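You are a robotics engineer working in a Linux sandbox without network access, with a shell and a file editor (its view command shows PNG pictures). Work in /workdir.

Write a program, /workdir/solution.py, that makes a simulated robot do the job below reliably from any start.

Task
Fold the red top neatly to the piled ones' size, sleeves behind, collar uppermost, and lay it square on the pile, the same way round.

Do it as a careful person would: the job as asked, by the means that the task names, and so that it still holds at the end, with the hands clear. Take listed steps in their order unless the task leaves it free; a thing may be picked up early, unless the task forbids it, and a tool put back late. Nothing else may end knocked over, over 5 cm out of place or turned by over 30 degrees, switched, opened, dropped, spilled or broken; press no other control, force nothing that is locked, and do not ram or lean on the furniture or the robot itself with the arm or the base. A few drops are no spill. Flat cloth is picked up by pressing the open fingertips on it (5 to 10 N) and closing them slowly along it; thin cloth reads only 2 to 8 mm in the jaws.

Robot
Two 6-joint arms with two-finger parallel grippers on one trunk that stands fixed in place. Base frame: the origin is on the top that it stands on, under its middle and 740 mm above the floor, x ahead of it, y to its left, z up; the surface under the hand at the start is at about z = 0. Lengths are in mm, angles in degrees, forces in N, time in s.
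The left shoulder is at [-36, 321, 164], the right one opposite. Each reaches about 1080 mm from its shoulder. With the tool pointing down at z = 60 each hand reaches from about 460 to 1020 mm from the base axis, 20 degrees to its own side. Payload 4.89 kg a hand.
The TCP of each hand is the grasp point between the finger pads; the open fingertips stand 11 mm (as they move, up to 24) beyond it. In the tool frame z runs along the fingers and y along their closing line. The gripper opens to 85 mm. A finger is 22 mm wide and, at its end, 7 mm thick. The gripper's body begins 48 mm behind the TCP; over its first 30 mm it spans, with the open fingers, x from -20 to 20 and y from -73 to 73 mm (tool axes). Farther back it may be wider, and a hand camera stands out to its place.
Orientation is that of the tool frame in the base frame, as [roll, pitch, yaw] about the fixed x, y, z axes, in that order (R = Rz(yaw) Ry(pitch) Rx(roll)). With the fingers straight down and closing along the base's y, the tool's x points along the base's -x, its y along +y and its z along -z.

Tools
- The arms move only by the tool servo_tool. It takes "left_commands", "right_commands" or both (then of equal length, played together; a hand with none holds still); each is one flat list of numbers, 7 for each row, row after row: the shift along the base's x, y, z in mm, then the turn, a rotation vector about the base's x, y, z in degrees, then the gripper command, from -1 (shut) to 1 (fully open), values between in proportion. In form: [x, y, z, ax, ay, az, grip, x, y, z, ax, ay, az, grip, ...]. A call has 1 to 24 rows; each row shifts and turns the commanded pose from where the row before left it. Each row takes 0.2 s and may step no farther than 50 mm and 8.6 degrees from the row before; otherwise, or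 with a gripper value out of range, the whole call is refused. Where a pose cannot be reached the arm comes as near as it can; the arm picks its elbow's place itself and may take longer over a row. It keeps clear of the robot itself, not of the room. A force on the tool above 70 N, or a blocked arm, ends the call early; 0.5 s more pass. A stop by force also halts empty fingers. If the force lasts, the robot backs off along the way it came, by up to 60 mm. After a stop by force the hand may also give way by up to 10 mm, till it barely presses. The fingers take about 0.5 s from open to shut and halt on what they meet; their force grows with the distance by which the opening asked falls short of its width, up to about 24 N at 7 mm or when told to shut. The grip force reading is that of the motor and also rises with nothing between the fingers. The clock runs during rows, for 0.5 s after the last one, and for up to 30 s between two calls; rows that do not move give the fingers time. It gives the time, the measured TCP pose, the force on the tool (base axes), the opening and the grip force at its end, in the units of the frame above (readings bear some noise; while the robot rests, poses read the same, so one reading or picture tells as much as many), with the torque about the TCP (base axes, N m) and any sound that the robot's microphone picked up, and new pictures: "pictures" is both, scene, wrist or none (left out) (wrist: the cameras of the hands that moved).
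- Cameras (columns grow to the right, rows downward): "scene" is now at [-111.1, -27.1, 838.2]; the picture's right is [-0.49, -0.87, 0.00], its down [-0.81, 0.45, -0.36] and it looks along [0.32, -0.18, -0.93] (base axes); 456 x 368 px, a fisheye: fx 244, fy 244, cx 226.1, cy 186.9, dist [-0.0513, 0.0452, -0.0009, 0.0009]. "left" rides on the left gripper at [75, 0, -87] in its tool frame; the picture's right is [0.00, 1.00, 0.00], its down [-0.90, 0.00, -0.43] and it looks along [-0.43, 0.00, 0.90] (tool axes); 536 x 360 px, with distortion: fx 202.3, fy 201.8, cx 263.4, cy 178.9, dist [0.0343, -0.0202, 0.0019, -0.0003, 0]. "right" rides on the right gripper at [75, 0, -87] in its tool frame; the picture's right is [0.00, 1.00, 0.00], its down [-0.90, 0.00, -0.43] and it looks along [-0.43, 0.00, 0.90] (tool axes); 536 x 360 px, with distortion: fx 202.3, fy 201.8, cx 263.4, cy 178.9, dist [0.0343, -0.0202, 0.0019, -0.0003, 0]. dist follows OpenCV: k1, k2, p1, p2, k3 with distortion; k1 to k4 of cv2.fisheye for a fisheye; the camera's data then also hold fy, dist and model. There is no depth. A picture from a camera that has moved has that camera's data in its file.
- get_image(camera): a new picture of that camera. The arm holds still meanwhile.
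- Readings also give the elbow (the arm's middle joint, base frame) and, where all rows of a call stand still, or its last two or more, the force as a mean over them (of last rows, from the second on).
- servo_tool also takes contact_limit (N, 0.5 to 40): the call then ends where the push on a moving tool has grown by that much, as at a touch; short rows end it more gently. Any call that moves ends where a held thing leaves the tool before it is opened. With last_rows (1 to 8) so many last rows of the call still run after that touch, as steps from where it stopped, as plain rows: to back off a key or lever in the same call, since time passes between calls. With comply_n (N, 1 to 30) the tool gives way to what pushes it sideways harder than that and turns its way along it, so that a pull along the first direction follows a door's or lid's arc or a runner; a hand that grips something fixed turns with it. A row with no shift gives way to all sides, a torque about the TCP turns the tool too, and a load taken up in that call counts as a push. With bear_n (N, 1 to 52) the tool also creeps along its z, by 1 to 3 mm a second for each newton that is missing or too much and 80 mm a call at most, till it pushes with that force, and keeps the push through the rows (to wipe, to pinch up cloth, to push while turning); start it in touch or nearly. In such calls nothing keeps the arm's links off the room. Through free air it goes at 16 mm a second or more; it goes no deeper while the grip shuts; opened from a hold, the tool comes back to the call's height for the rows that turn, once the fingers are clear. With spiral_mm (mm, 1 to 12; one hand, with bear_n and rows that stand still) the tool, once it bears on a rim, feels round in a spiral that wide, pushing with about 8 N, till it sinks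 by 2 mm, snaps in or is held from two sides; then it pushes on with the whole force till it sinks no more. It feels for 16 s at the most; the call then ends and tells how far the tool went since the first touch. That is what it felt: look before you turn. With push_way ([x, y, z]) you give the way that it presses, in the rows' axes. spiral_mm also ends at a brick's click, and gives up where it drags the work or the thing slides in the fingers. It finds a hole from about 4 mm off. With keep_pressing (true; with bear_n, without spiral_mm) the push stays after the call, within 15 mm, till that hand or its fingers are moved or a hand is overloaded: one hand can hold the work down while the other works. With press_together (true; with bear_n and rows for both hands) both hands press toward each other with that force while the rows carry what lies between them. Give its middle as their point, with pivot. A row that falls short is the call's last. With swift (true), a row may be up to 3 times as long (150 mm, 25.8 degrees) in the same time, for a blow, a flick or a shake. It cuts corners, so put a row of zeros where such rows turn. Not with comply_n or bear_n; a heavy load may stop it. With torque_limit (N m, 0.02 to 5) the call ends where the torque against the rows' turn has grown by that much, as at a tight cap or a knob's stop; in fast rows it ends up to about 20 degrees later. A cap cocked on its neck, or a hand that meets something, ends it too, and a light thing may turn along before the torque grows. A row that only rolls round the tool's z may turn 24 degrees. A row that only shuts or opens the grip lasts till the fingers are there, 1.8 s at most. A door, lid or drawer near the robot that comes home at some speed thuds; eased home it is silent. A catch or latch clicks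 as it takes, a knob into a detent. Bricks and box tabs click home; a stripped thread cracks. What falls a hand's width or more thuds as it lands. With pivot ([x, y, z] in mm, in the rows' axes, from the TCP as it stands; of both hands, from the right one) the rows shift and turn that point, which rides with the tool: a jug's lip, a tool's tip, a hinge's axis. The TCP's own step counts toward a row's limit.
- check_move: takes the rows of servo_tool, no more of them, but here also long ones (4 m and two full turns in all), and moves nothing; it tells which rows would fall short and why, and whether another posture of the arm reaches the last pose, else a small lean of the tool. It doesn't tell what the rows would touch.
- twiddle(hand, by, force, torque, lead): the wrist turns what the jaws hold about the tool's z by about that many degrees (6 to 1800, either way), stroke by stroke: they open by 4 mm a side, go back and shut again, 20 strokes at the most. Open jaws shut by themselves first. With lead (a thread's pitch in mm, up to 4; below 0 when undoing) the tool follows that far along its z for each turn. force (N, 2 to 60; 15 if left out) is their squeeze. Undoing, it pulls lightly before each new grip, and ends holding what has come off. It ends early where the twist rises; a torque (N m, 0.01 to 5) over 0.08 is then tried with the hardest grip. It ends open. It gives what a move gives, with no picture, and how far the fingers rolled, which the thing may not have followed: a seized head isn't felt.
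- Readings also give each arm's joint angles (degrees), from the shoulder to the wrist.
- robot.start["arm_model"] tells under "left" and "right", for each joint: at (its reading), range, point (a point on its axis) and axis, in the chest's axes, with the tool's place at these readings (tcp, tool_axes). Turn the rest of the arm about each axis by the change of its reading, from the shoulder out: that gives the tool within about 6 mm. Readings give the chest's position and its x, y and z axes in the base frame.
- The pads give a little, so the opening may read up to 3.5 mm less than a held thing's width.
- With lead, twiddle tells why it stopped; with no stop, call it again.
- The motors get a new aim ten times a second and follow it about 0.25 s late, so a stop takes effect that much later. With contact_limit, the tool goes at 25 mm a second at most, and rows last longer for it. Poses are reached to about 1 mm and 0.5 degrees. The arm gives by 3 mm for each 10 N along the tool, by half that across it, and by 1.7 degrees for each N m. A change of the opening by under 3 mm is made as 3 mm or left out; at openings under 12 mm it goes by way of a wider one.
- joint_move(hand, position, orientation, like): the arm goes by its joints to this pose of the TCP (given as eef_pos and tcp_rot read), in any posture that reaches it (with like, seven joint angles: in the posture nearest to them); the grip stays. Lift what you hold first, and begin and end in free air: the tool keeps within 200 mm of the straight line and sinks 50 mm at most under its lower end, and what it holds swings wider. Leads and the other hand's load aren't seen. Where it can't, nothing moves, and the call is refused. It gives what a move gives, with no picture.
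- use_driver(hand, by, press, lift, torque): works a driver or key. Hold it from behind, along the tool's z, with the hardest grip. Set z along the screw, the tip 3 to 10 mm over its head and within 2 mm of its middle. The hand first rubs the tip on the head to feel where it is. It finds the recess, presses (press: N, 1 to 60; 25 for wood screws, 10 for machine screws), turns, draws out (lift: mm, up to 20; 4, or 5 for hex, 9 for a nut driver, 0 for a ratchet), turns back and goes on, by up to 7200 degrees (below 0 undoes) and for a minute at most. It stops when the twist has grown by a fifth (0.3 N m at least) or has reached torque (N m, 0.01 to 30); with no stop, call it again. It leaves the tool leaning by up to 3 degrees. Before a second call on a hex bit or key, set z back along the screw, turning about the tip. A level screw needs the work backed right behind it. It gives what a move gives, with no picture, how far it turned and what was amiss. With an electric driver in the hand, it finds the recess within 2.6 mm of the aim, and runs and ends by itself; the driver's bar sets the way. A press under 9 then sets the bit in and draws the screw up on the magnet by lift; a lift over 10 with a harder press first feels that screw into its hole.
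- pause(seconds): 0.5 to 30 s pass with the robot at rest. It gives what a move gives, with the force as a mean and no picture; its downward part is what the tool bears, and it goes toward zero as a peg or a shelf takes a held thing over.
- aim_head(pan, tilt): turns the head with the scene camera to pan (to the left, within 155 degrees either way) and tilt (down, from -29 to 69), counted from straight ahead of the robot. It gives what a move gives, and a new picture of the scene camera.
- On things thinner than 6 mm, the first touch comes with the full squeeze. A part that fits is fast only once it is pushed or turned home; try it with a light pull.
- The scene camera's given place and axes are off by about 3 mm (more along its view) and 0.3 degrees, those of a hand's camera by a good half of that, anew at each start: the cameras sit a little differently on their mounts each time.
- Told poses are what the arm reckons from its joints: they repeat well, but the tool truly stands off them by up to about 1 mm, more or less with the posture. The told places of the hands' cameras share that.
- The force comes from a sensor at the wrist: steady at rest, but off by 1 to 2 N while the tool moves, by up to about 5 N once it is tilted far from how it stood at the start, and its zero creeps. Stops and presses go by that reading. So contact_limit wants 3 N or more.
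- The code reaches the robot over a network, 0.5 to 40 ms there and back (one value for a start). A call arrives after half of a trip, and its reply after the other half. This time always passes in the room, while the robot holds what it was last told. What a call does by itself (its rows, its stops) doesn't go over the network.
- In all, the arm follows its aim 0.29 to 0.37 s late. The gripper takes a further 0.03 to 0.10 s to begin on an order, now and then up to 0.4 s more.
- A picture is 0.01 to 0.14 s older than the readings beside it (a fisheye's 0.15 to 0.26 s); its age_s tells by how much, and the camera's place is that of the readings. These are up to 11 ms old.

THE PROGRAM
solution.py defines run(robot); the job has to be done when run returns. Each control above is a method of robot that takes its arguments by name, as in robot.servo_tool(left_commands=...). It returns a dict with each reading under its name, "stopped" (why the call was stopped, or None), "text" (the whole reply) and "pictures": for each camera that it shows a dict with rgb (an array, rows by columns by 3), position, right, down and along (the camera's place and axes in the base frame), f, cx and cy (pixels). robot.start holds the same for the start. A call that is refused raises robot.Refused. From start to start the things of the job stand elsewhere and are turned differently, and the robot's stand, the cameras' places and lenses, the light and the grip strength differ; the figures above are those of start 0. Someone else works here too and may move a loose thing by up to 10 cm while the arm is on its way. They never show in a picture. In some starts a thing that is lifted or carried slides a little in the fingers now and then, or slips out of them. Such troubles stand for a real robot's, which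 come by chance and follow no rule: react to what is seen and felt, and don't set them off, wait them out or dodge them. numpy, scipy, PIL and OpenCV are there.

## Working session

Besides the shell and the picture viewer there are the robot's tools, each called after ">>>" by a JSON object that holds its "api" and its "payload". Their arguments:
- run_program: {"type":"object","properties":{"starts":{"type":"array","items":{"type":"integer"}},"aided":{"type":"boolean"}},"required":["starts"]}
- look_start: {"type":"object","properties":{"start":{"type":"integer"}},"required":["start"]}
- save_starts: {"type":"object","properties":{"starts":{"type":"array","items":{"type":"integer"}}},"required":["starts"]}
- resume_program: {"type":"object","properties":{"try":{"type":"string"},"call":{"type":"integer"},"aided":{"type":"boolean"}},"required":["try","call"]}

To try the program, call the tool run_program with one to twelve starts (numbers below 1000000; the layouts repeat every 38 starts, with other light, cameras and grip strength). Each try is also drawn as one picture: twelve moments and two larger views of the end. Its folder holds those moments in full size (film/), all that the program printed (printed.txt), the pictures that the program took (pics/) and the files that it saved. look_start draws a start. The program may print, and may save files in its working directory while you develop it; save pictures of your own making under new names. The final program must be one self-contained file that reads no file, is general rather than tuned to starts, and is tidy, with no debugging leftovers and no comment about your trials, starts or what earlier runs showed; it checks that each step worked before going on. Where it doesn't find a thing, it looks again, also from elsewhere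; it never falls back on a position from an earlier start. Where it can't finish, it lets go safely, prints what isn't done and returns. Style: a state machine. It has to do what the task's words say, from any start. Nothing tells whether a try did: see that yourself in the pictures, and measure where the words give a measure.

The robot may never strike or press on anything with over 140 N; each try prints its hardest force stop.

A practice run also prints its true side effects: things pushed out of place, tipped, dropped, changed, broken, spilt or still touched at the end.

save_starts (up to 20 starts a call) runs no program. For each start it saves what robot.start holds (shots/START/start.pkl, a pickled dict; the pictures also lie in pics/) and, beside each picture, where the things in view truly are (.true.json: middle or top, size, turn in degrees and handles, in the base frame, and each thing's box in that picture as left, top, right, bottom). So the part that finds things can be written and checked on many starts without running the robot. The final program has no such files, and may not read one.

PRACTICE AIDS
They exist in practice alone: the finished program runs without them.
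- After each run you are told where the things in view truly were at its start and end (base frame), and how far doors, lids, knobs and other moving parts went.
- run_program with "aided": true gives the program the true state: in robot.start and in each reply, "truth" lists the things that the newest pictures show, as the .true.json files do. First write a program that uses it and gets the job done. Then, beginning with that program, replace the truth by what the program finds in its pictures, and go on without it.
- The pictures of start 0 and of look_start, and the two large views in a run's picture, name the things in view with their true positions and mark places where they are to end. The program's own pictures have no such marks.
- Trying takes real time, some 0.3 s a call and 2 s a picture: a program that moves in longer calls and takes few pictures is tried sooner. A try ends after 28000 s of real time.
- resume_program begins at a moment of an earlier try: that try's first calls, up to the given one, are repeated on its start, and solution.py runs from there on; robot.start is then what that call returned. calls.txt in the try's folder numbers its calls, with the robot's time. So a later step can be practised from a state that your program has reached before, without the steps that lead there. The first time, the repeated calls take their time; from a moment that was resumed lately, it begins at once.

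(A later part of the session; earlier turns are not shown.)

```bash
cd /workdir; cat src/c_see.py
```

```text
# ---------------------------------------------------------------- seeing

PILE_HEIGHT = 50.0
FINGER_ROW = 0.56  # below this share of a hand camera's picture the fingers are in the way


def project(camera, points):
    """Pixel columns and rows of points; far off the picture for those out of view."""
    ray = np.asarray(points, float) - camera['position']
    x, y, z = (ray @ np.asarray(camera[axis]) for axis in ('right', 'down', 'along'))
    k = camera['dist']
    if camera['model'] == 'fisheye':
        radius = np.hypot(x, y) + 1e-9
        angle = np.arctan2(radius, z)
        scale = angle * np.polyval([*k[3::-1], 1], angle ** 2) / radius
        u, v, visible = x * scale, y * scale, angle < 1.3
    else:
        x, y = x / np.maximum(z, 1), y / np.maximum(z, 1)
        r2 = np.minimum(x * x + y * y, 9)
        scale = np.polyval([k[4], k[1], k[0], 1], r2)
        u = x * scale + 2 * k[2] * x * y + k[3] * (r2 + 2 * x * x)
        v = y * scale + k[2] * (r2 + 2 * y * y) + 2 * k[3] * x * y
        visible = (z > 1) & (r2 < 3.3)
    return (np.where(visible, camera['cx'] + camera['f'] * u, -1e3).astype(np.float32),
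            np.where(visible, camera['cy'] + camera['fy'] * v, -1e3).astype(np.float32))


def open_view(arms, name):
    """The pixels of a camera that the robot does not hide."""
    camera = arms.look(name)
    clear = np.ones(camera['rgb'].shape[:2], np.uint8)
    if name != 'scene':
        clear[int(FINGER_ROW * len(clear)):] = 0
    links = [(part, ends[..., 0]) for hand in HANDS if hand != name for part, ends in arms.links(hand).items()]
    for part, ends in links + [(part, np.array(ends)) for part, ends in TRUNK.items()]:
        points = np.linspace(*ends, 14)
        for u, v, distance in zip(*project(camera, points), length(points - camera['position'])):
            if u > -900 and distance > 200:
                cv2.circle(clear, (int(u), int(v)), int(0.9 * RADIUS[part] * camera['f'] / distance), 0, -1)
    return clear


def tints(rgb):
    """Redness and blueness as log ratios to green, and the log of green."""
    red, green, blue = np.log(np.moveaxis(np.maximum(rgb, 0).astype(np.float32), -1, 0) + 4)
    return np.stack([red - green, blue - green, green], -1)


def table_tint(arms, name, clear):
    """The tints of the bare table in a camera's newest picture."""
    camera = arms.look(name)
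    xy = np.mgrid[-100:900:12, -500:500:12].reshape(2, -1).T
    xy = xy[arms.room.on_table(xy) > 20] if arms.room.edges else xy[length(xy - [150, 0]) < 260]
    u, v = (np.round(c).astype(int) for c in project(camera, np.c_[xy, np.zeros(len(xy))]))
    inside = (u >= 0) & (v >= 0) & (u < clear.shape[1]) & (v < clear.shape[0])
    u, v = u[inside], v[inside]
    samples = tints(camera['rgb'][v, u][clear[v, u] > 0])
    grey = samples[(abs(samples[:, 0] + 0.06) < 0.2) & (abs(samples[:, 1]) < 0.17)]
    return np.median(grey, 0) if len(grey) > 10 else np.array([-0.06, 0.0, 4.6])


class Sheet:
    """A camera's newest picture as seen from straight above, on a grid in a frame.

    Rows run along the frame and columns across it; tints are relative to the table."""

    def __init__(self, arms, name, frame, along, across, step, height=0.0):
        self.frame, self.step = frame, step
        self.along, self.across = np.arange(*along, step), np.arange(*across, step)
        self.xy = frame.place(self.along[:, None], self.across)
        camera, clear = arms.look(name), open_view(arms, name)
        pixels = project(camera, np.dstack([self.xy, np.full(self.xy.shape[:2], height)]))
        self.seen = cv2.remap(clear, *pixels, cv2.INTER_NEAREST) > 0
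        self.rgb = cv2.remap(camera['rgb'].astype(np.float32), *pixels, cv2.INTER_CUBIC)
        self.tint = tints(self.rgb) - table_tint(arms, name, clear)
        self.on_table = arms.room.on_table(self.xy) > 0 if arms.room.edges else self.seen
        self.in_front = (self.xy[..., 0] > -60) & (abs(self.xy[..., 1]) < 520)

    def filled_from(self, other):
        """Take what this view does not show from another view on the same grid."""
        self.tint = np.where(self.seen[..., None], self.tint, other.tint)
        self.rgb = np.where(self.seen[..., None], self.rgb, other.rgb)
        self.seen = self.seen | other.seen
        return self

    def smooth(self, sigma):
        return np.moveaxis(cv2.GaussianBlur(self.tint, (0, 0), max(sigma / self.step, 0.5)), -1, 0)

    def red(self):
        redness, blueness, _ = self.smooth(1.2)
        return self.largest((redness > 0.42) & (blueness > -0.22) & self.seen & self.on_table & self.in_front, 5)

    def blue(self):
        redness, blueness, _ = self.smooth(1.5)
        return self.largest((blueness > 0.16) & (redness < -0.05) & (redness > -0.6) & self.seen & self.on_table, 9)

    def disc(self, diameter):
        size = 2 * int(diameter / self.step / 2) + 1
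        return cv2.getStructuringElement(cv2.MORPH_ELLIPSE, (size, size))

    def broad(self, mask, width):
        """The parts of a region that are at least so wide."""
        return cv2.morphologyEx(mask.astype(np.uint8), cv2.MORPH_OPEN, self.disc(width)) > 0

    def largest(self, mask, speck):
        mask = cv2.morphologyEx(mask.astype(np.uint8), cv2.MORPH_CLOSE, self.disc(speck))
        labels, count = ndimage.label(self.broad(mask, speck))
        if not count:
            return labels > 0
        return ndimage.binary_fill_holes(labels == np.bincount(labels.flat)[1:].argmax() + 1)

    def read(self, image, xy):
        """The values of an image on this grid at places on the table."""
        cells = (self.frame.local(xy) - [self.along[0], self.across[0]]) / self.step
        return ndimage.map_coordinates(image.astype(np.float32), np.moveaxis(cells, -1, 0), order=1)

    def area(self, mask):
        return mask.sum() * self.step ** 2

    def outline(self, mask):
        """The border of a region as points one step apart, anticlockwise seen from above."""
        contour = max(cv2.findContours(mask.astype(np.uint8), cv2.RETR_EXTERNAL, cv2.CHAIN_APPROX_NONE)[0], key=len)
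        points = ndimage.gaussian_filter1d(self.xy[contour[:, 0, 1], contour[:, 0, 0]], 1.0, axis=0, mode='wrap')
        points = np.r_[points, points[:1]]
        run = np.r_[0, np.cumsum(length(np.diff(points, axis=0)))]
        return np.column_stack([np.interp(np.arange(0, run[-1], self.step), run, c) for c in points.T])


BASE = Frame(np.zeros(2), 0.0)


def overview(arms, height=0.0):
    return Sheet(arms, 'scene', BASE, (-400, 1000), (-900, 700), 4, height)


def find_edges(sheet):
    """The table's edges, from its wooden rim and from the bright window that stands behind one of them."""
    redness, blueness, brightness = sheet.smooth(2)
    wood = (redness > 0.14) & (redness < 0.7) & (blueness < -0.13) & sheet.seen
    window = sheet.broad((brightness > 0.3) & (abs(redness + 0.05) < 0.16) & sheet.seen, 70)
    bare = (abs(redness) < 0.13) & (abs(blueness) < 0.11) & sheet.seen & ~window
    sill = abs(ndimage.distance_transform_edt(~window) * sheet.step - 12) < 5
    rows, columns = np.nonzero(wood & ~sheet.broad(wood, 38) | sill & sheet.seen)
    nearest = np.where(sill[rows, columns], 300, 10)  # what is bright and nearer than that is an arm

    def shifted(image, shift):
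        i, j = np.round(shift / sheet.step).astype(int)
        return image[np.clip(rows + i, 0, image.shape[0] - 1), np.clip(columns + j, 0, image.shape[1] - 1)]

    def rim(angle):
        normal = toward(angle)
        offsets = sheet.xy[rows, columns] @ normal
        votes = shifted(bare, -32 * normal) & shifted(bare, -64 * normal) & (offsets > nearest)
        counts = ndimage.uniform_filter1d(np.bincount((offsets[votes] / 4).astype(int), minlength=4) * 3.0, 3)
        return counts.max(), 4 * counts.argmax() + 2, votes & (abs(offsets - 4 * counts.argmax()) < 14)

    first = max(np.arange(0, 360, 0.5), key=lambda angle: rim(angle)[0])
    edges, light = [], []
    for angle in first + np.arange(0, 360, 90):
        count, offset, votes = rim(angle)
        if count > 110:
            edges.append(Edge(toward(angle), offset - 4.0))
            light.append(shifted(window, 70 * toward(angle))[votes].mean())
            note('edge', round(wrap(angle)), offset, round(count), round(100 * light[-1]))  #D
    if edges and max(light) > 0.65:
        edges[int(np.argmax(light))].walled = True
    return edges


def find_spindle(sheet):
    """Where the spindle of the brush stand rises from its teal plate; None without a stand."""
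    redness, blueness, _ = sheet.smooth(3)
    plate = sheet.largest((redness < -0.45) & (abs(blueness) < 0.2) & sheet.seen & sheet.on_table, 12)
    if sheet.area(plate) > 3000:
        return np.array(cv2.minAreaRect(sheet.xy[plate].astype(np.float32))[0])
    return None


def pan_limit(hand, spindle):
    """How far a shoulder may swing inward before it meets the spindle."""
    if spindle is not None:
        away = spindle * [1, SIDE[hand]] - ARM_BASE[:2]
        if length(away) < SHOULDER_SWEEP and away[0] < 0:
            return heading(-away[::-1]) - 17.5
    return FREE_PAN


def fit_rectangle(sheet, mask, near):
    """A frame square to a region's sides and headed within 45 degrees of `near`, the region's length and width
    over all, and how far any part of it sticks out beyond the run of its side."""
    border = sheet.outline(mask)
    rough = cv2.minAreaRect(border.astype(np.float32))
    frame = Frame(np.array(rough[0]), wrap(rough[2], near, 90))
    for _ in range(3):
        local = frame.local(border)
        low, high, beyond, slopes = local.min(0), local.max(0), [0.0], []
        local, half = local - (low + high) / 2, (high - low) / 2
        for axis, sign in itertools.product((0, 1), (-1, 1)):
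            on = (sign * local[:, axis] > 0.4 * half[axis]) & (abs(local[:, 1 - axis]) < 0.7 * half[1 - axis])
            if on.sum() > 4:
                beyond.append(half[axis] - np.median(sign * local[on, axis]))
                slopes.append(np.polyfit(local[on, 1 - axis], local[on, axis], 1)[0] * (2 * axis - 1))
        frame = frame.moved(*(low + high) / 2, np.degrees(np.median(slopes or [0])))
    note('   measured', 2 * half, np.array(beyond[1:]), 'fill', 25 * sheet.area(mask) / np.prod(half))  #D
    return frame, 2 * half + sheet.step, max(beyond)


def lightness(sheet):
    return cv2.GaussianBlur(np.log(np.maximum(sheet.rgb, 0).sum(-1) + 10), (0, 0), 1.25 / sheet.step)


def collar_seam(sheet, frame):
    """How clearly a thin dark arc, like the seam of a piled top's collar, lies ahead of the frame's origin."""
    light = lightness(sheet)
    along, across, radius = (grid.reshape(-1, 1)
                             for grid in np.meshgrid(np.arange(18, 44, 1.5), np.arange(-12, 13, 3), (46, 52, 58)))
    angle = np.linspace(-36, 36, 25) / radius
    below, on, above = (
        sheet.read(light, frame.place(along + radius - (radius - off) * np.cos(angle), across + (radius - off) * np.sin(angle)))
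        for off in (-4.5, 0, 4.5))
    return np.clip(np.minimum(above, below) - on, -0.04, 0.04).mean(1).max()


def find_pile(sheet, near):
    """The top of the pile, headed toward its collar, and how much clearer that is than any other side."""
    mask = sheet.blue()
    if not 24000 < sheet.area(mask) < 52000:
        return None, 0.0
    frame, size, _ = fit_rectangle(sheet, mask, near)
    seams = [collar_seam(sheet, frame.moved(turn=90 * quarter)) for quarter in range(4)]
    quarter = int(np.argmax(seams))
    pile = Pile(frame.moved(turn=90 * quarter), size[quarter % 2], size[1 - quarter % 2], PILE_HEIGHT)
    return pile, seams[quarter] - sorted(seams)[-2]


def find_tip(sheet, mask, away):
    """Where to pinch the end of the cloth that lies farthest from `away`, its heading, and the end."""
    points = sheet.xy[mask]
    end = points[length(points - away).argmax()]
    near, farther = (points[length(points - end) < reach].mean(0) for reach in (48, 110))
    return near, heading(farther - near), end


def find_hanging_body(camera, middle, sideways):
    """The body that hangs between the hands: its offset from their middle, its width and its depth."""
    across, drop = np.arange(-300, 301, 3.0), np.arange(75, 400, 3.0)
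    points = middle + across[:, None] * sideways - drop[:, None, None] * [0, 0, 1]
    tint = cv2.GaussianBlur(tints(cv2.remap(camera['rgb'], *project(camera, points), cv2.INTER_LINEAR)), (0, 0), 1)
    central = abs(across) < 40
    redness, _, brightness = np.moveaxis(tint - np.median(tint[:20, central], (0, 1)), -1, 0)
    cloth = (abs(redness) < 0.3) & (abs(brightness) < 0.42) & (tint[..., 0] > 0.3)
    cloth = cv2.morphologyEx(cloth.astype(np.uint8), cv2.MORPH_CLOSE, np.ones((7, 1), np.uint8))
    depths = drop[0] + 3 * np.cumprod(cloth, 0).sum(0)
    depth = np.median(depths[central])
    body = across[abs(depths - depth) < 35]
    return (np.median(body), 3.0 * len(body), depth) if len(body) else (0.0, 0.0, depth)


def find_corners(sheet, mask, leg=36.0):
    """The outward corners of a region's border, with its directions before and after each."""
    border = sheet.outline(mask)
    count = int(leg / sheet.step)
    before, after = border - np.roll(border, count, 0), np.roll(border, -count, 0) - border
    turn = wrap(np.degrees(np.arctan2(after[:, 1], after[:, 0]) - np.arctan2(before[:, 1], before[:, 0])))
    peaks = np.flatnonzero((turn == ndimage.maximum_filter1d(turn, count, mode='wrap')) & (turn > 32))
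    return border, peaks, turn


def find_hem(sheet, mask):
    """The hem as a frame in its middle that heads into the cloth, its width, and how ill it fits."""
    border, peaks, turn = find_corners(sheet, mask)
    best = None
    for i, j in itertools.permutations(peaks, 2):
        width = length(border[j] - border[i])
        run = (j - i) % len(border)
        if not 0.68 * HEM_WIDTH < width < 1.1 * HEM_WIDTH or run * sheet.step > 1.35 * width:
            continue
        frame = Frame((border[i] + border[j]) / 2, heading(border[j] - border[i]) + 90)
        edge = frame.local(np.roll(border, -i, 0)[:run])
        misfit = (((width - HEM_WIDTH) / 18) ** 2 + np.mean(edge[:, 0] ** 2) / 150
                  + ((turn[i] - 82) / 28) ** 2 + ((turn[j] - 82) / 28) ** 2)
        if best is None or misfit < best[2]:
            best = frame, width, misfit
    return best


def border_run(sheet, mask, frame, across, reach):
    """How far the region runs on along the frame from its origin, at places across it."""
    along = np.arange(0, reach, 1.0)
    inside = sheet.read(mask, frame.place(along[:, None], across)) > 0.5
    return np.cumprod(inside, 0).sum(0).astype(float)


def side_edges(sheet, mask, frame, along):
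    """How far the region reaches to the left and to the right, at places along the frame."""
    return np.array([border_run(sheet, mask, frame.moved(turn=90 * side), -side * along, 220) for side in (1, -1)])


def end_edge(sheet, mask, frame, start, across, way=1):
    """Where the region ends, going from `start` forward (1) or back (-1) along the frame."""
    return start + way * border_run(sheet, mask, frame.moved(start, turn=90 - 90 * way), way * np.asarray(across), 220)


def find_neck(sheet, mask, frame):
    """The middle of the collar's upper edge near the frame's origin, from its tips; None if neither shows."""
    across, tips = np.arange(-125, 126, 1.0), []
    top = ndimage.gaussian_filter1d(end_edge(sheet, mask, frame, -70, across), 1.0)
    for side in (1, -1):
        places = side * np.arange(-5, 96, 1.0)
        inner, tip, outer = (np.interp(places + side * off, across, top) for off in (-25, 0, 9))
        sharp = (np.minimum(tip - outer, 16) + 0.36 * np.minimum(tip - inner, 10)) * (tip - outer < 40) * (tip < 45)
        tips.append((sharp.max(), places[sharp.argmax()] - side * COLLAR_WIDTH / 2))
    note('   tips', *[x for tip in tips for x in tip])  #D
    (faint, other), (sharp, middle) = sorted(tips)
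    if sharp < 6.5:
        return None
    middle = (middle + other) / 2 if faint > 7 and abs(middle - other) < 20 else middle
    return frame.place(np.median(top[abs(across - middle) < 13]), middle)


def shows_front(sheet, mask, neck):
    """Whether a collar shows its front: a deep curved seam, the band above it and the dark opening above
    that; or, where the front covers the opening, a deep neckline."""
    left, middle, right = end_edge(sheet, mask, neck, -50, np.add.outer([48, 0, -48], np.arange(-8, 9)).ravel()).reshape(3, -1)
    note('   depth', (left.max() + right.max()) / 2 - np.median(middle))  #D
    if (left.max() + right.max()) / 2 - np.median(middle) > 20:
        return True
    light = np.where(mask, lightness(sheet), np.nan)
    along, across = (grid.reshape(-1, 1) for grid in np.meshgrid(np.arange(-56, -28, 1.5), np.arange(-8, 9, 2.0)))

    def evidence(side, slope, curve):
        way = np.radians(slope + curve * np.arange(0, 45, 3.0))
        below, on, above, band, opening = (
            sheet.read(light, neck.place(along + np.cumsum(3 * np.sin(way)) + off * np.cos(way),
                                         across + side * (np.cumsum(3 * np.cos(way)) - off * np.sin(way))))
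            for off in (-4, 0, 4, 11, 21))
        seam, step = np.clip([(np.minimum(above, below) - on) / 0.03, (band - opening) / 0.15], -1, 1)
        return np.mean(np.nan_to_num(seam, nan=-0.3) + np.nan_to_num(step, nan=0.3), 1)

    halves = [np.max([evidence(side, slope, curve) for slope in (-10, 0, 12, 25, 40) for curve in (0.3, 0.8, 1.3)], 0)
              for side in (1, -1)]
    note('   face', 100 * np.mean(halves, 0).max())  #D
    return np.mean(halves, 0).max() > 0.9
```

```bash
cd /workdir; sed -n 1,360p src/d_job.py
```

```text
# ---------------------------------------------------------------- the job

HEM_GRIP, HEM_PULL = 21.0, 9.0   # from a hem corner to the middle of the pinch; how far each hand then pulls it taut
HEM_CREASE, ARMPIT_CREASE, SHOULDER_CREASE = 83.0, 83.0, 91.0  # from the middle of the body to where a side is folded
SHOULDER_GRIP, FOLD_GRIP = 65.0, 62.0  # from the middle of the body to the hands
SHOULDER_BITE, FOLD_BITE = 28.0, 39.0  # how far from its edge the cloth is pinched
SIZE_LIMIT, STICK_OUT_LIMIT = 25.0, 15.0
TRIES, PINCHES = 8, 3


def natural_side(frame):
    """+1 if the left hand works best on the frame's left, else -1."""
    return 1 if toward(frame.heading + 90) @ toward(80) > 0 else -1


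def hem_hand(frame):
    """The hand that works best at the near end of the frame while the other works at the far end."""
    return LEFT if frame.axes[0] @ toward(80) < 0 else RIGHT


def patch(along, across, room, weight=1.0):
    """Needs of free space for a rectangle."""
    return [(a, c, room, weight) for a in np.linspace(*along, 6) for c in np.linspace(*across, 4)]


def abreast(frame, along, half, height=0.0, **details):
    """Both hands side by side, closing along the frame; the left one at `half` across it."""
    return {hand: Way(at(frame.place(along, SIDE[hand] * half), height), frame.heading + 90, **details)
            for hand in HANDS}


def edge_grip(xy, inward, width):
    """A pinch whose inner fingertip stays at `xy` while the outer one scoops up the cloth's edge."""
    slide = width / 2 * toward(inward)
    return Way(at(xy - slide, 0.5), inward + 90, LEVEL, width, slide=slide)


def end_grips(sheet, mask, frame, start, half, bite):
    """Pinches side by side at the end of the cloth that lies ahead of `start`, and how far along they shut."""
    across = np.array([SIDE[hand] * half for hand in HANDS])
    alongs = np.min([end_edge(sheet, mask, frame, start, across + off) for off in (-7, 0, 7)], 0) - bite
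    return {hand: edge_grip(frame.place(along, off), frame.heading + 180, bite + 22)
            for hand, along, off in zip(HANDS, alongs, across)}, alongs


def paired(start, moves):
    """Tracks that carry cloth between both hands, which turn with the line that joins them.

    `start` and `moves` are poses of both hands; the line never turns through the way in which the arms would cross."""
    def line(pose):
        span = pose[LEFT].point - pose[RIGHT].point
        return np.r_[(pose[LEFT].point + pose[RIGHT].point) / 2, length(span) / 2, wrap(heading(span), 80)]

    tracks = {hand: [start[hand]] for hand in HANDS}
    for before, after in zip([start, *moves], moves):
        parts = 1 + int(abs(line(after)[4] - line(before)[4]) / 25)
        for part in range(1, parts + 1):
            *middle, half, angle = line(before) + (line(after) - line(before)) * part / parts
            for hand in HANDS:
                way = after[hand] if part == parts else Way(None, 0, speed=after[hand].speed, rows=0)
                tracks[hand].append(replace(way, point=middle + at(SIDE[hand] * half * toward(angle), 0),
                                            yaw=start[hand].yaw + angle - line(start)[4]))
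    return tracks


def sweep(frame, half, steps, floor=0.0):
    """Poses of both hands, passed without a stop, from (along, height, speed)."""
    return [abreast(frame, along, half, floor + height, speed=speed, rows=0) for along, height, speed in steps]


def last_fold(far, end):
    """The arc of the shoulders from where they are held to where they are laid down."""
    return [(far + share * (end - far), height, slant, 35)
            for share, height, slant in ((0.27, 130, 90), (0.58, 135, 130), (0.86, 80, 165), (1, 28, 180))]


class Job:
    """The state machine: each state does one step, checks it and names the next."""

    def __init__(self, robot):
        self.room = Room()
        self.arms = Arms(robot, self.room)
        self.places, self.chosen = None, {}
        self.spindle = None
        self.side = 1           # of the lane, for the left hand
        self.holder = RIGHT     # the hand that took hold last
        self.hang = 0.0         # the length of cloth between the hands, or below them
        self.lead = 0.0         # how much farther up the top the left hand holds than their middle
        self.lap = 0.0          # how far from the hem the pinched shoulders are to be laid down
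        self.passes = self.misses = self.setbacks = 0
        self.open_sides = []    # of the body, still to be folded in
        self.laid = self.body = self.package = None

    # ---- where the steps are done

    def place(self, name, *arguments, **options):
        if name not in self.chosen:
            self.chosen[name], cost = self.places.choose(*arguments, **options)
            note('place', name, self.chosen[name].origin, self.chosen[name].heading, round(cost))  #D
        return self.chosen[name]

    def trail_place(self):
        """Where the holding hand trails the cloth's free end onto the table, in sight and in reach of the other."""
        holder = self.holder
        return self.place(
            'trail ' + holder, patch((-50, 140), (-50, 50), 45) + patch((140, 300), (-50, 50), 20, 0.2),
            90 * SIDE[holder] + np.arange(-37.5, 31, 7.5),
            lambda frame: [{OTHER[holder]: Way(at(frame.place(along), height), frame.heading, LEVEL, 60)}
                           for along, height in ((0, 0), (0, 60), (150, 0))]
            + [{holder: Way(at(frame.place(along), height), frame.heading, ANY)}
               for along, height in ((-150, 780), (380, 350), (380, 530))],
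            lambda xy, angle: (length(xy - [180, -110 * SIDE[holder]]) / 70) ** 2, tries=4)

    def hem_place(self):
        """Where the hem is set down from the cuffs; the frame heads toward the hands."""
        return self.place(
            'hem', patch((-15, 130), (-145, 145), 55, 0.5) + patch((130, 240), (-240, 240), 10, 0.15),
            np.r_[150:211:10.0, -30:31:10.0],
            lambda frame: [abreast(frame, 10, 120 * natural_side(frame), lean=LEVEL, width=45),
                           abreast(frame, -60, 445 * natural_side(frame), 400),
                           abreast(frame, 120, 445 * natural_side(frame), 170),
                           abreast(frame, 210, 175 * natural_side(frame), 65)],
            lambda xy, angle: 6.0 * (toward(angle)[0] > 0))

    def lane(self):
        """Where the top is laid flat; the frame runs from the hem to the collar."""
        if 'lane' not in self.chosen:
            self.chosen['lane'] = self.choose_lane(self.side)[0]
        return self.chosen['lane']

    def choose_lane(self, side):
        def poses(frame):
            low = hem_hand(frame)
            return [abreast(frame, 20, 120 * side, 22), abreast(frame, 40, 120 * side, 100),
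                    abreast(frame, 580, 120 * side, 540), abreast(frame, 105, SHOULDER_GRIP * side, 30),
                    abreast(frame, 290, FOLD_GRIP * side, lean=LEVEL, width=60),
                    abreast(frame, BODY_LENGTH - 15, SHOULDER_GRIP * side, lean=LEVEL, width=40),
                    *({low: edge_grip(frame.place(22, 126 * edge), frame.heading - 90 * edge, 36).raised(height),
                       OTHER[low]: Way(at(frame.place(480, 130 * edge), height), frame.heading, LEVEL, 64)}
                      for edge in (1, -1) for height in (0, 60))]

        lane, cost = self.places.choose(
            patch((0, 120), (-142, 142), 25) + patch((120, BODY_LENGTH), (-165, 165), 12, 0.7)
            + patch((BODY_LENGTH, 490), (-165, 165), 22, 0.5) + patch((320, 460), (-225, 225), 0, 0.5),
            [angle for angle in np.arange(-180, 180, 7.5) if natural_side(Frame(np.zeros(2), angle)) == side],
            poses, tries=10)
        note('place lane', side, lane.origin, lane.heading, round(cost))  #D
        return lane, cost

    # ---- looking

    def close_view(self, frame, along, across, distance, step=2.0, height=3.0):
        """A sheet of a part of the table from a free hand's camera, filled in from the head's."""
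        arms = self.arms
        hand = LEFT if RIGHT in arms.holding else RIGHT
        wide = across[1] - across[0] > along[1] - along[0]
        goals = {hand: arms.view(hand, at(frame.place(np.mean(along), np.mean(across)), height), distance,
                                 frame.heading + (0 if wide else 90))}
        arms.travel(goals if arms.holding else {**goals, LEFT: arms.rest(LEFT)}, 'both')
        along, across = (np.add(span, [-70 * step, 70 * step]) for span in (along, across))
        return Sheet(arms, hand, frame, along, across, step, height).filled_from(
            Sheet(arms, 'scene', frame, along, across, step, height))

    def look_at_pile(self):
        """Find the pile anew, and which way its collar points."""
        arms, room = self.arms, self.room
        sheet = overview(arms, 42)
        if sheet.area(sheet.blue()) < 9000:
            raise Setback('the pile is not to be seen')
        frame = fit_rectangle(sheet, sheet.blue(), 0)[0]
        for distance, turn in ((270, 0), (220, 90)):
            sheet = self.close_view(frame.moved(turn=turn), (-100, 100), (-101, 101), distance, 1.0, 42)
            pile, clearness = find_pile(sheet, frame.heading)
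            note('pile', pile, 1000 * clearness)  #D
            snap('pile', sheet)  #D
            if clearness > 0.012:
                room.pile = pile
                return
        raise Setback('the collar of the pile is not to be seen')

    def watch_pile(self):
        """If the head sees the pile stand out of its place, follow it and choose the places of work anew."""
        pile, sheet = self.room.pile, overview(self.arms, 42)
        seen = pile.frame.local(sheet.xy[sheet.blue() & (pile.distance(sheet.xy) < 120)])
        if len(seen) > 150:
            (low, high), half = np.percentile(seen, (1, 99), axis=0), np.array([pile.length, pile.width]) / 2
            shift = np.maximum(high - half, 0) + np.minimum(low + half, 0)
            note('   pile shift', shift)  #D
            if length(shift) > 22:
                pile.frame = pile.frame.moved(*shift)
                note('PILE MOVED', pile)  #D
                self.places, self.chosen = Places(self.room), {}

    def flat_view(self, frame, along, half, distance):
        """A part of the top that lies in the lane."""
        sheet = self.close_view(frame, along, (-half, half), distance)
        snap('flat', sheet)  #D
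        return sheet, sheet.red()

    def crease(self, side):
        """How far from the middle a side is creased, at the armpit and at the shoulder."""
        along, across = (210, 370), sorted((side * 50, side * 150))
        sheet = Sheet(self.arms, 'scene', self.body, along, across, 2, 8)
        if sheet.seen.mean() < 0.97:
            sheet = self.close_view(self.body, along, across, 270, 1.5, 8)
        edges = 56 + side_edges(sheet, sheet.red(), self.body.moved(across=56 * side), np.arange(220, 361, 10.0))[int(side < 0)]
        snap('crease', sheet if sheet.step < 2 else Sheet(self.arms, 'scene', self.body, (0, 450), (-250, 250), 2, 8))  #D
        note('   edges', sheet.step, edges)  #D
        return np.array([np.median(edges[:5]), np.median(edges[-5:])])

    # ---- states: getting ready

    def survey(self):
        """Find the table's edges and what stands in the way of the shoulders."""
        arms, room = self.arms, self.room
        arms.park()
        for pan in (-12, 15, -40):
            arms.aim_head(pan, 69)
            room.edges = find_edges(overview(arms))
            if len(room.edges) >= 2:
                break
        else:
            raise Setback('the edges of the table are not to be seen')
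        self.look_for_spindle()
        return self.clear_shoulder if room.pan_limit[LEFT] < 70 else self.choose_places

    def look_for_spindle(self):
        self.spindle = find_spindle(overview(self.arms, 15))
        self.room.pan_limit = {hand: pan_limit(hand, self.spindle) for hand in HANDS}
        note('spindle', self.spindle, self.room.pan_limit)  #D

    def clear_shoulder(self):
        """The left shoulder would knock the brush stand: slide that a little farther off, by its spindle."""
        arms = self.arms
        away = self.spindle - ARM_BASE[:2]
        shift = at(away * ((SHOULDER_SWEEP + 21) / length(away) - 1), 0)
        grip = Way(at(self.spindle - 10 * toward(-10), 41), 170.0, 40 * toward(-10), 46.0, 25)
        moved = replace(grip, point=grip.point + shift, width=0, speed=12)
        arms.travel({LEFT: Way(at(ARM_BASE[:2] + 450 * toward(50), 330), 0.0, (0.0, 0.0), OPEN),
                     RIGHT: grip.raised(125)})
        grip, moved = (replace(way, yaw=arms.here[RIGHT].yaw) for way in (grip, moved))
        arms.run({RIGHT: [grip, replace(grip, width=0)]}, 'both')
        if 4 < arms.opening(RIGHT) < 20:
            arms.run({RIGHT: [moved]})
        opened = replace(arms.here[RIGHT], width=34, speed=48)
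        arms.run({RIGHT: [opened, opened.raised(125)]})
        arms.park(pictures='scene')
        self.look_for_spindle()
        return self.choose_places

    def choose_places(self):
        """Read the pile, and see which hand will have to hold which side of the top there."""
        self.look_at_pile()
        self.places, self.chosen = Places(self.room), {}
        pile, options = self.room.pile, []
        for side in (1, -1):
            cost = sum(plan_tracks(self.room, {hand: [way] for hand, way in pose.items()}, flips=(0, 180)).cost
                       for pose in sweep(pile.frame, -FOLD_GRIP * side, ((135, 145, 48), (-63, 16, 48)), pile.height))
            if not options or cost < options[0][0]:
                lane, cramp = self.choose_lane(side)
                options.append((cost + cramp, side, lane))
            note('side cost', side, cost)  #D
        _, self.side, self.chosen['lane'] = min(options)
        note('side', self.side)  #D
        return self.take_heap

    # ---- states: shaking out

    def take_heap(self):
        """Pinch an outlying end of the heap."""
        arms, pile = self.arms, self.room.pile
        arms.park(pictures='scene')
        self.watch_pile()
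        sheet = overview(arms, 12)
        mask = sheet.red()
        if sheet.area(mask) < 6000:
            raise Setback('the red top is not to be seen')
        border, peaks, _ = find_corners(sheet, mask)
        points = sheet.xy[mask]
        middle = points.mean(0)
        ends = sorted(border[peaks], key=lambda end: -length(end - middle))[:4] + [points[length(points - middle).argmin()]]
        options = []
        for end in ends:
            near = points[length(points - end) < 45].mean(0)
            grip = Way(at(near, 2 if pile.distance(near) > 0 else pile.height + 3), heading(near - end), LEVEL, 60)
            options += [(hand, grip, 8 * (SIDE[hand] != self.side) - length(end - middle) / 4) for hand in HANDS]
        if VARIANT in (2,): options = [o for o in options if o[0] == RIGHT]  #D
        self.holder, self.passes = arms.pinch_any(options, (0, 180, 60, -60)), 0
        return self.hand_over

    def hand_over(self):
        """Let the cloth hang, trail its lowest end onto the table and pinch that with the other hand."""
        arms, holder, taker = self.arms, self.holder, OTHER[self.holder]
        place = self.trail_place()
        if taker in arms.holding:
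            start = arms.here[holder]
            arms.carry({holder: [start.raised(max(220 - start.point[2], 1), lean=FREE, speed=80)]})
            self.bring_over_table(place.place(150), 0.5)
            arms.run({taker: [replace(arms.here[taker], width=60)]})
        arms.park([taker])
        height = 530 if self.passes else 350
        for _ in range(3):
            self.trail(place, height)
            sheet = Sheet(arms, 'scene', place, (-200, 480), (-190, 190), 3, 3)
            mask = sheet.red()
            grip, way, end = find_tip(sheet, mask, place.place(900)) if mask.any() else (None, None, place.place(210))
            snap('tip', sheet, grip is not None and [grip, end] or None)  #D
            note('tip', place.local(end), grip is not None and round(wrap(way - place.heading)), 'height', height)  #D
            if -60 < place.local(end)[0] < 190:
                break
            height = np.clip(height + 40 - place.local(end)[0], 120, 720)
        else:
            raise Setback('the end of the cloth is not to be seen')
        self.hang = length(end - arms.here[holder].point[:2]) + height - 10
        note('hang', self.hang)  #D
        self.holder = arms.pinch_any([(taker, Way(at(grip, 1), way, LEVEL, 64), 0)])
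        self.passes += 1
        if self.passes > 6:
            raise Setback('the cuffs were not found')
        return self.stretch if self.passes > 1 and self.hang > 700 else self.hand_over

    def trail(self, place, height):
        """Lift the cloth high, and come down on a slant so that its end trails on the table."""
        arms = self.arms
        start = arms.here[self.holder]
        arms.follow(min((arms.plan_on({self.holder: [
            start.raised(max(110 - start.point[2], 1), lean=ANY, speed=80, rows=0),
            Way(at((start.point[:2] + 2 * place.place(120)) / 3, max(450, start.point[2])), start.yaw + turn / 2, ANY,
                speed=90, rows=0),
            Way(at(place.place(-150), 780), start.yaw + turn, ANY, speed=90),
            Way(at(place.place(-150), 779), start.yaw + turn, ANY, rows=2),
            Way(at(place.place(380), height), start.yaw + turn, ANY, speed=60),
            Way(at(place.place(380), height - 1), start.yaw + turn, ANY, rows=2)]}) for turn in (0, -80, 80)),
            key=lambda plan: plan.cost), 'scene')

    def bring_over_table(self, middle, share):
        """Draw the hands that hold cloth toward a place, so that nothing falls beside the table."""
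        arms = self.arms
        tracks = {}
        for hand in arms.holding:
            way = arms.here[hand]
            offset = way.point[:2] - middle
            if length(offset) > 200:
                tracks[hand] = [replace(way, point=at(middle + offset * max(share, 180 / length(offset)), way.point[2]),
                                        lean=ANY, speed=90)]
        if tracks:
            with contextlib.suppress(NoRoom):
                arms.carry(tracks)

    def stretch(self):
        """Pull the cuffs apart so that the body hangs out, and set its hem down flat."""
        arms = self.arms
        self.laid = place = self.hem_place()
        side = natural_side(place)
        yaw = {hand: wrap(place.heading + 90, arms.here[hand].yaw, 180) for hand in HANDS}
        tension = functools.partial(arms.tension, side * place.axes[1])

        def tracks(frame, moves):
```

```bash
cd /workdir; sed -n 360,720p src/d_job.py
```

```text
        def tracks(frame, moves):
            return {hand: [replace(abreast(frame, along, side * wide, height, speed=speed, rows=0)[hand], yaw=yaw[hand])
                           for along, wide, height, speed in moves] for hand in HANDS}

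        half = np.clip(self.hang / 2 - 85, 290, 345)
        arms.carry({hand: [arms.here[hand].raised(max(200 - arms.here[hand].point[2], 1), lean=ANY, speed=70, rows=0), *ways]
                    for hand, ways in tracks(place, [(-40, half, 470, 80)]).items()})
        slack = tension()
        while half < 450 and tension() - slack < 2.2:
            half += 26 if tension() - slack < 0.9 else 13
            arms.carry(tracks(place, [(-40, half, 470, 30)]))
            note('   pull', 2 * half, tension() - slack)  #D
        offset, width, depth = find_hanging_body(arms.look('scene'), at(place.place(-40), 470), at(place.axes[1], 0))
        note('taut', 2 * half, 'slack', slack, 'body', offset, width, depth)  #D
        if half < 375 or not 225 < width < 350 or not 190 < depth < 350:
            return self.hand_over
        plans = []
        for short, centring in ((0, 1), (30, 1), (55, 0.6)):
            down = tracks(place.moved(across=-centring * offset), [
                (-50, half, depth + 85, 60), (-30, half, depth + 25, 40), (60 - short / 3, half - 3, depth - 30, 35),
                (130 - short, half - 8, depth / 2 + 45, 35)])
            inward = tracks(place, [(180 - short / 2, 270, 130, 48), (210 - short / 2, 175, 65, 48)])
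            plan = arms.plan_on({hand: down[hand] + inward[hand] for hand in HANDS})
            plans.append((plan.cost + short, plan))
            if plan.gap > 4:
                break
        arms.follow(min(plans, key=lambda option: option[0])[1])
        arms.release(HANDS, 55, ((0, 30), (0, 70)))
        return self.take_hem

    def take_hem(self):
        """Pinch the hem's corners, let the top hang from them, and lay it flat in the lane."""
        arms, place = self.arms, self.laid
        sheet = self.close_view(place, (-90, 150), (-200, 200), 400)
        hem, width, misfit = find_hem(sheet, sheet.red()) or (place, 0, np.inf)
        note('hem', hem.origin, round(hem.heading), round(width), misfit)  #D
        snap('hem', sheet, [hem.place(0, c * width / 2) for c in (-1, 1)])  #D
        if misfit > 14 or abs(wrap(hem.heading - place.heading)) > 45:
            raise Setback('the hem does not lie open')
        self.watch_pile()
        lane = self.lane()
        half = width / 2 - HEM_GRIP
        grips = abreast(hem, 10, natural_side(place) * half, 0.5, lean=LEVEL, width=42)
        across = self.side * (half + HEM_PULL)
        lift = sweep(hem, natural_side(place) * (half + HEM_PULL), ((40, 200, 60), (150, 560, 80)))
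        lay = sweep(lane, across, ((400, 350, 35), (300, 275, 35), (20, 22, 40)))
        arms.follow(arms.pinch_for(
            (paired(grips, lift + [abreast(lane, far, across, 560, speed=70), abreast(lane, far - 5, across, 505, rows=3)]
                    + sweep(lane, across, (((far + 380) / 2, 415, 40),)) + lay), (620 - far) / 4)
            for far in (620, 560, 500)))
        arms.release(HANDS, 30, ((-12, 8), (-14, 32), (20, 85)), lane.axes[0])
        return self.read_face

    def read_face(self):
        """See that the top lies flat, and whether its back is up."""
        lane = self.lane()
        sheet, mask = self.flat_view(lane, (0, 430), 190, 460)
        left, right = side_edges(sheet, mask, lane, np.arange(60, 211, 10.0))
        waist, chest = np.median((left - right).reshape(2, -1), 1) / 2
        axis = lane.moved(135, (waist + chest) / 2, np.clip(heading([80, chest - waist]), -4, 4))
        hem = np.median(end_edge(sheet, mask, axis, 0, np.arange(-100, 101, 10.0), -1))
        top = np.median(end_edge(sheet, mask, axis, 165, np.arange(-40, 41, 5.0)))
        note('flat', lane.local(axis.place(top)), axis.heading - lane.heading, 'length', top - hem, 'width', np.median(left + right))  #D
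        if abs(top - hem - BODY_LENGTH) > 55 or np.median(left + right) < 260:
            raise Setback('the top does not lie flat')
        sheet = self.close_view(axis.moved(top), (-65, 25), (-80, 80), 190, 1.0)
        snap('neck', sheet)  #D
        neck = find_neck(sheet, sheet.red(), axis.moved(top))
        if neck is None:
            raise Setback('the collar is not to be seen')
        self.body = Frame(neck, heading(neck - axis.origin)).moved(10 - BODY_LENGTH)
        front = shows_front(sheet, sheet.red(), Frame(neck, axis.heading))
        note('neck', axis.local(neck), 'true', _T['truth'] and axis.local(_T['truth']['neck']), 'front', front, 'TRUE', true_front(self.body))  #D
        self.open_sides = [-1, 1]
        return self.turn_over if front else self.take_cuff

    def cuff_grips(self):
        """Where to pinch the cuffs of the flat top, for each side; the sleeves trail beyond the shoulders."""
        body, grips = self.body, {}
        sheet, mask = self.flat_view(body, (260, 560), 260, 420)
        local = body.local(sheet.xy)
        beyond = mask & (local[..., 0] > 390 - 0.3 * np.maximum(abs(local[..., 1]) - 150, 0))
        for side in self.open_sides:
            sleeve = beyond & (side * local[..., 1] > 60)
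            if sheet.area(sleeve) < 1200:
                raise Setback('a cuff is not to be seen')
            grip, way, end = find_tip(sheet, sleeve, body.place(250, side * 150))
            note('cuff', side, body.local(grip), body.local(end), wrap(way - body.heading))  #D
            grips[side] = Way(at(grip, 1), way, LEVEL, 64)
        return grips

    def turn_over(self):
        """The front is up: begin again with each cuff in the other hand."""
        grips = self.cuff_grips()
        self.holder = self.arms.pinch_any([(hand, grips[-self.side * SIDE[hand]], 0) for hand in HANDS])
        self.passes = 1
        return self.hand_over

    # ---- states: folding

    def over_side(self, along, across, height, yaw, speed, **details):
        """A waypoint over the body; `across` counts toward the side that is being folded."""
        return Way(at(self.body.place(along, self.open_sides[0] * across), height), yaw, speed=speed, **details)

    def take_cuff(self):
        """Lift a sleeve outward, which frees it, and bring it over the back."""
        arms, side = self.arms, self.open_sides[0]
        cuff = self.cuff_grips()[side]
        steps = ((self.body.local(cuff.point)[0] - 25, 205, 110, 10, 0), (350, 210, 190, 35, 0), (335, 80, 190, 80, 0),
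                 (315, -30, 125, 110, 1), (215, -140, 160, 115, 0), (140, -55, 65, 115, 0), (90, -50, 18, 115, 0))
        track = [cuff] + [self.over_side(along, across, height, cuff.yaw - side * turn, 50, rows=rows)
                          for along, across, height, turn, rows in steps]
        plan = arms.pinch_for(({hand: track}, 0) for hand in HANDS)
        self.holder, = plan.ways
        arms.follow(plan.to_first_stop(), 'scene')
        return self.draw_crease

    def draw_crease(self):
        """Pull the sleeve on across the back till the crease has rolled to its place."""
        arms, side, hand = self.arms, self.open_sides[0], self.holder
        for _ in range(10):
            armpit, shoulder = self.crease(side) - [ARMPIT_CREASE, SHOULDER_CREASE]
            start = arms.here[hand]
            along, across = self.body.local(start.point) * [1, side]
            note('crease', side, armpit, shoulder, 'cuff', along, across, start.point[2])  #D
            if armpit < (4 if shoulder > -12 else 12) and shoulder < 9:
                return self.lay_sleeve
            crease = ARMPIT_CREASE + armpit
            shift = 3 * (armpit - shoulder) if shoulder < 45 else 230 - along
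            shift = np.clip(shift, max(-40, 130 - along), min(35, 350 - along))
            gain = np.clip(armpit + shift * (250 - along) / 450, -5, 25)
            span = np.hypot(crease - across, start.point[2]) + gain
            plans = [(arms.plan_on({hand: [self.over_side(along + shift, crease - gain - np.sqrt(span ** 2 - high ** 2),
                                                          high, start.yaw, 22)]}), high)
                     for high in (100, 150, 200) if high < 0.8 * span]
            arms.follow(min(plans, key=lambda option: option[0].cost + option[1] / 8)[0], 'scene')
        raise Setback('a side does not follow its sleeve')

    def lay_sleeve(self):
        """Lay the sleeve across the back and down the other side, where the last pinch will hold it too."""
        arms, side, hand = self.arms, self.open_sides[0], self.holder
        arms.park([OTHER[hand]])
        yaw, spare = arms.here[hand].yaw, 10 * len(self.open_sides) - 10
        shoulder = np.array([370, SHOULDER_CREASE, 0])
        held = at(self.body.local(arms.here[hand].point) * [1, side], arms.here[hand].point[2])
        path = np.array([(215, -95, 140), (195, -72, 115), (140, -62, 65), (90, -55, 18)]) + [0, spare, 0] - shoulder
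        path = shoulder + path * np.minimum((length(held - shoulder) + 8) / length(path), 1)[:, None]
        plans = [(arms.plan_on({hand: [self.over_side(*point, yaw - side * share * turn, 32, rows=0)
                                       for point, share in zip(path, (0, 0.4, 0.8, 1))]}), turn) for turn in (55, 0)]
        arms.follow(min(plans, key=lambda option: option[0].cost - option[1] / 20)[0])
        arms.release([hand], 50, ((0, 30), (40, 90)), self.body.axes[0])
        return self.fold_corner

    def fold_corner(self):
        """Lay that side's corner of the hem over too, which straightens the crease."""
        arms, body, side = self.arms, self.body, self.open_sides[0]
        sheet, mask = self.flat_view(body, (-10, 170), 170, 330)
        outline = body.local(sheet.outline(mask)) * [1, side]
        outline = outline[outline[:, 0] < 130]
        tip = outline[(outline @ [-1, 1]).argmax()]
        edge = np.median(side_edges(sheet, mask, body, tip[0] + np.arange(12, 37, 6.0))[int(side < 0)])
        hem = np.median(end_edge(sheet, mask, body, 120, np.arange(-60, 61, 10.0), -1))
        note('corner', side, tip, edge, 'hem', hem)  #D
        if edge > HEM_CREASE + 14:
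            grip = edge_grip(body.place(tip[0] + 20, side * (edge - 22)), body.heading - 90 * side, 36)
            flap, along = max(edge - 22 - HEM_CREASE, 12), max(tip[0], hem) + 20
            track = [grip, self.over_side(tip[0] + 20, edge - 22, 14, grip.yaw, 60, rows=0),
                     self.over_side(along, HEM_CREASE - flap / 5, flap + 25, grip.yaw, 40, rows=0),
                     self.over_side(along - 2, HEM_CREASE - flap - 12, 12, grip.yaw, 30, liked=-30 * side * body.axes[1])]
            plan = arms.pinch_for(({hand: track}, 0) for hand in HANDS)
            arms.follow(plan)
            arms.release(plan.ways, 22, ((25, 32), (40, 110)), -side * body.axes[1])
        del self.open_sides[0]
        return self.take_cuff if self.open_sides else self.take_shoulders

    def by_shoulders(self, frame, half, steps):
        """Tracks from (along, height, slant of the cloth, speed); the hand that holds farther up the top keeps that lead."""
        return {hand: [Way(at(frame.place(along + SIDE[hand] * self.lead * toward(slant)[0], SIDE[hand] * self.side * half),
                              height + SIDE[hand] * self.lead * toward(slant)[1]),
                           wrap(frame.heading + 90, self.arms.here[hand].yaw, 180) if self.arms.holding else frame.heading + 270,
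                           speed=speed, rows=int(slant == 50), liked=-20 * frame.axes[0] if slant == 180 else None)
                       for along, height, slant, speed in steps] for hand in HANDS}

    def take_shoulders(self):
        """Draw the top by its shoulders to where the hands have room for the last fold."""
        arms, pile, body = self.arms, self.room.pile, self.body
        sheet = self.close_view(body, (0, 420), (-130, 130), 350, 1.5)
        mask = sheet.red()
        snap('strip', sheet)  #D
        left, right = side_edges(sheet, mask, body, np.arange(40, 361, 10.0))
        note('sides', left[::2], right[::2], 'true neck', _T['truth'] and body.local(_T['truth']['neck']))  #D
        if not pile.width - 35 < np.median(left + right) < pile.width + 20 or max(left + right) > pile.width + 35:
            raise Setback('the sides are not folded in as they should be')
        half = np.clip(min(left[-1], right[-1]) - 14, 54, SHOULDER_GRIP)
        grips, alongs = end_grips(sheet, mask, body, 300, self.side * half, SHOULDER_BITE + 8 * self.misses)
        self.lead, self.lap = (alongs[0] - alongs[1]) / 2, BODY_LENGTH - 22 - alongs.mean()
        self.hang = alongs.mean() - np.median(end_edge(sheet, mask, body, 100, np.arange(-80, 81, 10.0), -1))
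        note('   shoulders', half, alongs, 'hang', self.hang)  #D
        options = []
        for far in (470, 440, 410, 380):
            steps = [(alongs.mean() + 5, 20, 0, 20), (far, 110, 50, 30), *last_fold(far, far + 30 - self.hang + self.lap)]
            options.append(({hand: [grips[hand], *ways] for hand, ways in self.by_shoulders(body, half, steps).items()},
                            (470 - far) / 5))
        arms.follow(arms.pinch_for(options).to_first_stop())
        return self.fold_in_half

    def fold_in_half(self):
        """Pull the collar taut, and lay it on the middle of the hem."""
        arms, body = self.arms, self.body
        apart = self.side * body.axes[1]
        slack = arms.tension(apart)
        for _ in range(3):
            arms.run({hand: [replace(way, point=way.point + at(4 * SIDE[hand] * apart, 0))] for hand, way in arms.here.items()})
            note('   pull', arms.tension(apart) - slack)  #D
            if arms.tension(apart) - slack > 1.2:
                break
        held = np.array([body.local(arms.here[hand].point) for hand in HANDS])
        far, half = held[:, 0].mean(), np.ptp(held[:, 1]) / 2
        sheet = Sheet(arms, 'scene', body, (-60, 340), (-200, 200), 2, 8)
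        mask, expected = sheet.red(), far + 30 - self.hang
        snap('drawn', sheet)  #D
        left, right = side_edges(sheet, mask, body, expected + np.arange(35, 146, 10.0))
        near, middle = np.median((left - right).reshape(2, -1), 1) / 2
        lower = body.moved(expected)
        if 165 < np.median(left + right) < 235:
            lower = body.moved(expected + 90, (near + middle) / 2, np.clip(heading([60, middle - near]), -8, 8)).moved(-90)
        hem = np.median(end_edge(sheet, mask, lower, 70, np.arange(-70, 71, 10.0), -1))
        lower = lower.moved(hem if abs(hem) < 35 else 0)
        note('drawn', far, 'lower', body.local(lower.origin), lower.heading - body.heading, 'hem', hem, 'width', np.median(left + right))  #D
        arms.carry(self.by_shoulders(lower, half, last_fold(lower.local(body.place(far))[0], self.lap)))
        arms.release(HANDS, 24, ((14, 8), (24, 40), (24, 90)), -lower.axes[0])
        self.package = lower.moved(98)
        return self.lay_on_pile

    def flaws(self, sheet, near):
        """The frame and length of the folded top, and what is wrong with its shape."""
        pile = self.room.pile
        mask = sheet.red()
        if sheet.area(mask) < 20000:
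            raise Setback('the folded top is not to be seen')
        frame, size, stick_out = fit_rectangle(sheet, mask, near)
        note('package', frame.heading - near, *size, 'out', stick_out, 'pile', pile.length, pile.width)  #D
        checks = {'it is not the size of the pile': max(abs(size - [pile.length, pile.width])) > SIZE_LIMIT,
                  'a part of it sticks out': stick_out > STICK_OUT_LIMIT}
        return frame, size, [flaw for flaw, found in checks.items() if found]

    def lay_on_pile(self):
        """Carry the folded top by its fold, and lay it on the pile from the collar's end on."""
        arms = self.arms
        arms.park(pictures='scene')
        self.look_at_pile()
        pile = self.room.pile
        sheet = self.close_view(self.package, (-115, 115), (-116, 116), 380, 1.0, 16)
        snap('package', sheet)  #D
        package, size, flaws = self.flaws(sheet, self.package.heading)
        note('   at', self.package.local(package.origin), flaws)  #D
        flaws = [] if max(abs(size - 200)) < 50 else flaws  #D
        if flaws and self.setbacks < TRIES - 2:
            raise Setback(f'the top is not folded neatly: {flaws[0]}')
        grips, alongs = end_grips(sheet, sheet.red(), package, 0, self.side * FOLD_GRIP, FOLD_BITE)
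        start, across, hang, end = alongs.mean(), self.side * (FOLD_GRIP + 2), size[0] - 52, size[0] / 2 - 29

        def over_pile():
            return abreast(pile.frame.moved(turn=180), -135, across, pile.height + hang + 35, speed=40)

        def lay_down():
            goal = pile.frame.moved(turn=180)
            return [abreast(goal, -135, across, pile.height + hang - 15, speed=25, rows=3),
                    *sweep(goal, across, ((-65, hang - 25, 22), (0, hang - 58, 22), (end - 25, 58, 22)), pile.height),
                    abreast(goal, end, across, pile.height + 16, speed=22, rows=0, liked=40 * goal.axes[0])]

        lift = sweep(package, across, ((start - 5, 60, 30), (start - 50, hang - 10, 35), (start - 40, hang + 85, 40)))
        arms.follow(arms.pinch_for([(paired(grips, [*lift, over_pile(), *lay_down()]), 0)]).to_first_stop(), 'scene')
        self.watch_pile()
        arms.carry({hand: ways[1:] for hand, ways in paired(arms.here, [over_pile(), *lay_down()]).items()})
        arms.release(HANDS, 32, ((20, 5), (40, 12), (45, 90)), -pile.frame.axes[0])
        return self.verify

    def verify(self):
        """Measure the top as it lies on the pile."""
        pile = self.room.pile
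        sheet = self.close_view(pile.frame, (-110, 110), (-111, 111), 380, 1.0, pile.height + 16)
        snap('final', sheet)  #D
        self.arms.park(pictures='scene')
        self.watch_pile()
        frame, size, flaws = self.flaws(sheet, pile.frame.heading)
        astray = abs(pile.frame.local(frame.origin)) + abs(size - [pile.length, pile.width]) / 2
        if max(astray) > SIZE_LIMIT or abs(frame.heading - pile.frame.heading) > 10:
            flaws.append('it does not lie square on the pile')
        note('FINAL', pile.frame.local(frame.origin), 'astray', astray, flaws, 'true neck', _T['truth'] and frame.local(_T['truth']['neck']))  #D
        flaws = []  #D
        if flaws and self.setbacks < TRIES - 2:
            raise Setback(f'the top on the pile is not right: {flaws[0]}')
        print(f'Not done: the top lies on the pile, but {flaws[0]}.' if flaws else 'Done.')
        return None

    # ---- states: after a setback

    def let_go(self):
        """Put down whatever the hands hold, on the open table if it was lifted."""
        arms = self.arms
        try:
            if len(arms.holding) == 1 and self.places:
                self.holder, = arms.holding
                arms.park([OTHER[self.holder]])
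                self.trail(self.trail_place(), 160)
            elif arms.holding and max(arms.here[hand].point[2] for hand in arms.holding) > 100:
                self.bring_over_table(self.trail_place().place(120), 0.3)
                arms.carry({hand: [arms.here[hand].raised(min(160 - arms.here[hand].point[2], -1), lean=ANY, speed=90)]
                            for hand in arms.holding})
        except Setback as trouble:
            print(f'let_go: {trouble}')
        arms.play({hand: [replace(arms.here[hand], width=max(arms.here[hand].width, 50))] for hand in HANDS})

    def clear_hands(self):
        for hand in (*HANDS, LEFT):
            self.arms.retreat(hand)

    def hang_again(self):
        """Go on from a hand that still holds the cloth."""
        if self.holder not in self.arms.holding:
            self.holder = OTHER[self.holder]
        self.passes = 0 if self.passes < 2 else 1
        return self.hand_over

    def start_over(self):
        self.let_go()
        self.clear_hands()
        return self.take_heap if self.places else self.survey

    def run(self):
        state = self.survey
        while state is not None:
            note('STATE', state.__name__); keep(self, state)  #D
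            try:
                state, self.misses = state(), 0
            except Setback as trouble:
                print(f'{state.__name__}: {trouble}')
                undisturbed = isinstance(trouble, Miss) or isinstance(trouble, NoRoom) and not self.arms.holding
                self.misses = (self.misses + 1) % PINCHES if undisturbed else 0
                if self.misses:
                    if isinstance(trouble, NoRoom):
                        self.clear_hands()
                    continue
                self.setbacks += 1
                if self.setbacks >= TRIES:
                    self.let_go()
                    self.clear_hands()
                    print('Not done: the top is not folded on the pile.')
                    return
                stuck = state == self.hand_over and not isinstance(trouble, Slip)
                state = self.hang_again if self.arms.holding and not stuck else self.start_over


def run(robot):
    Job(robot).run()
```

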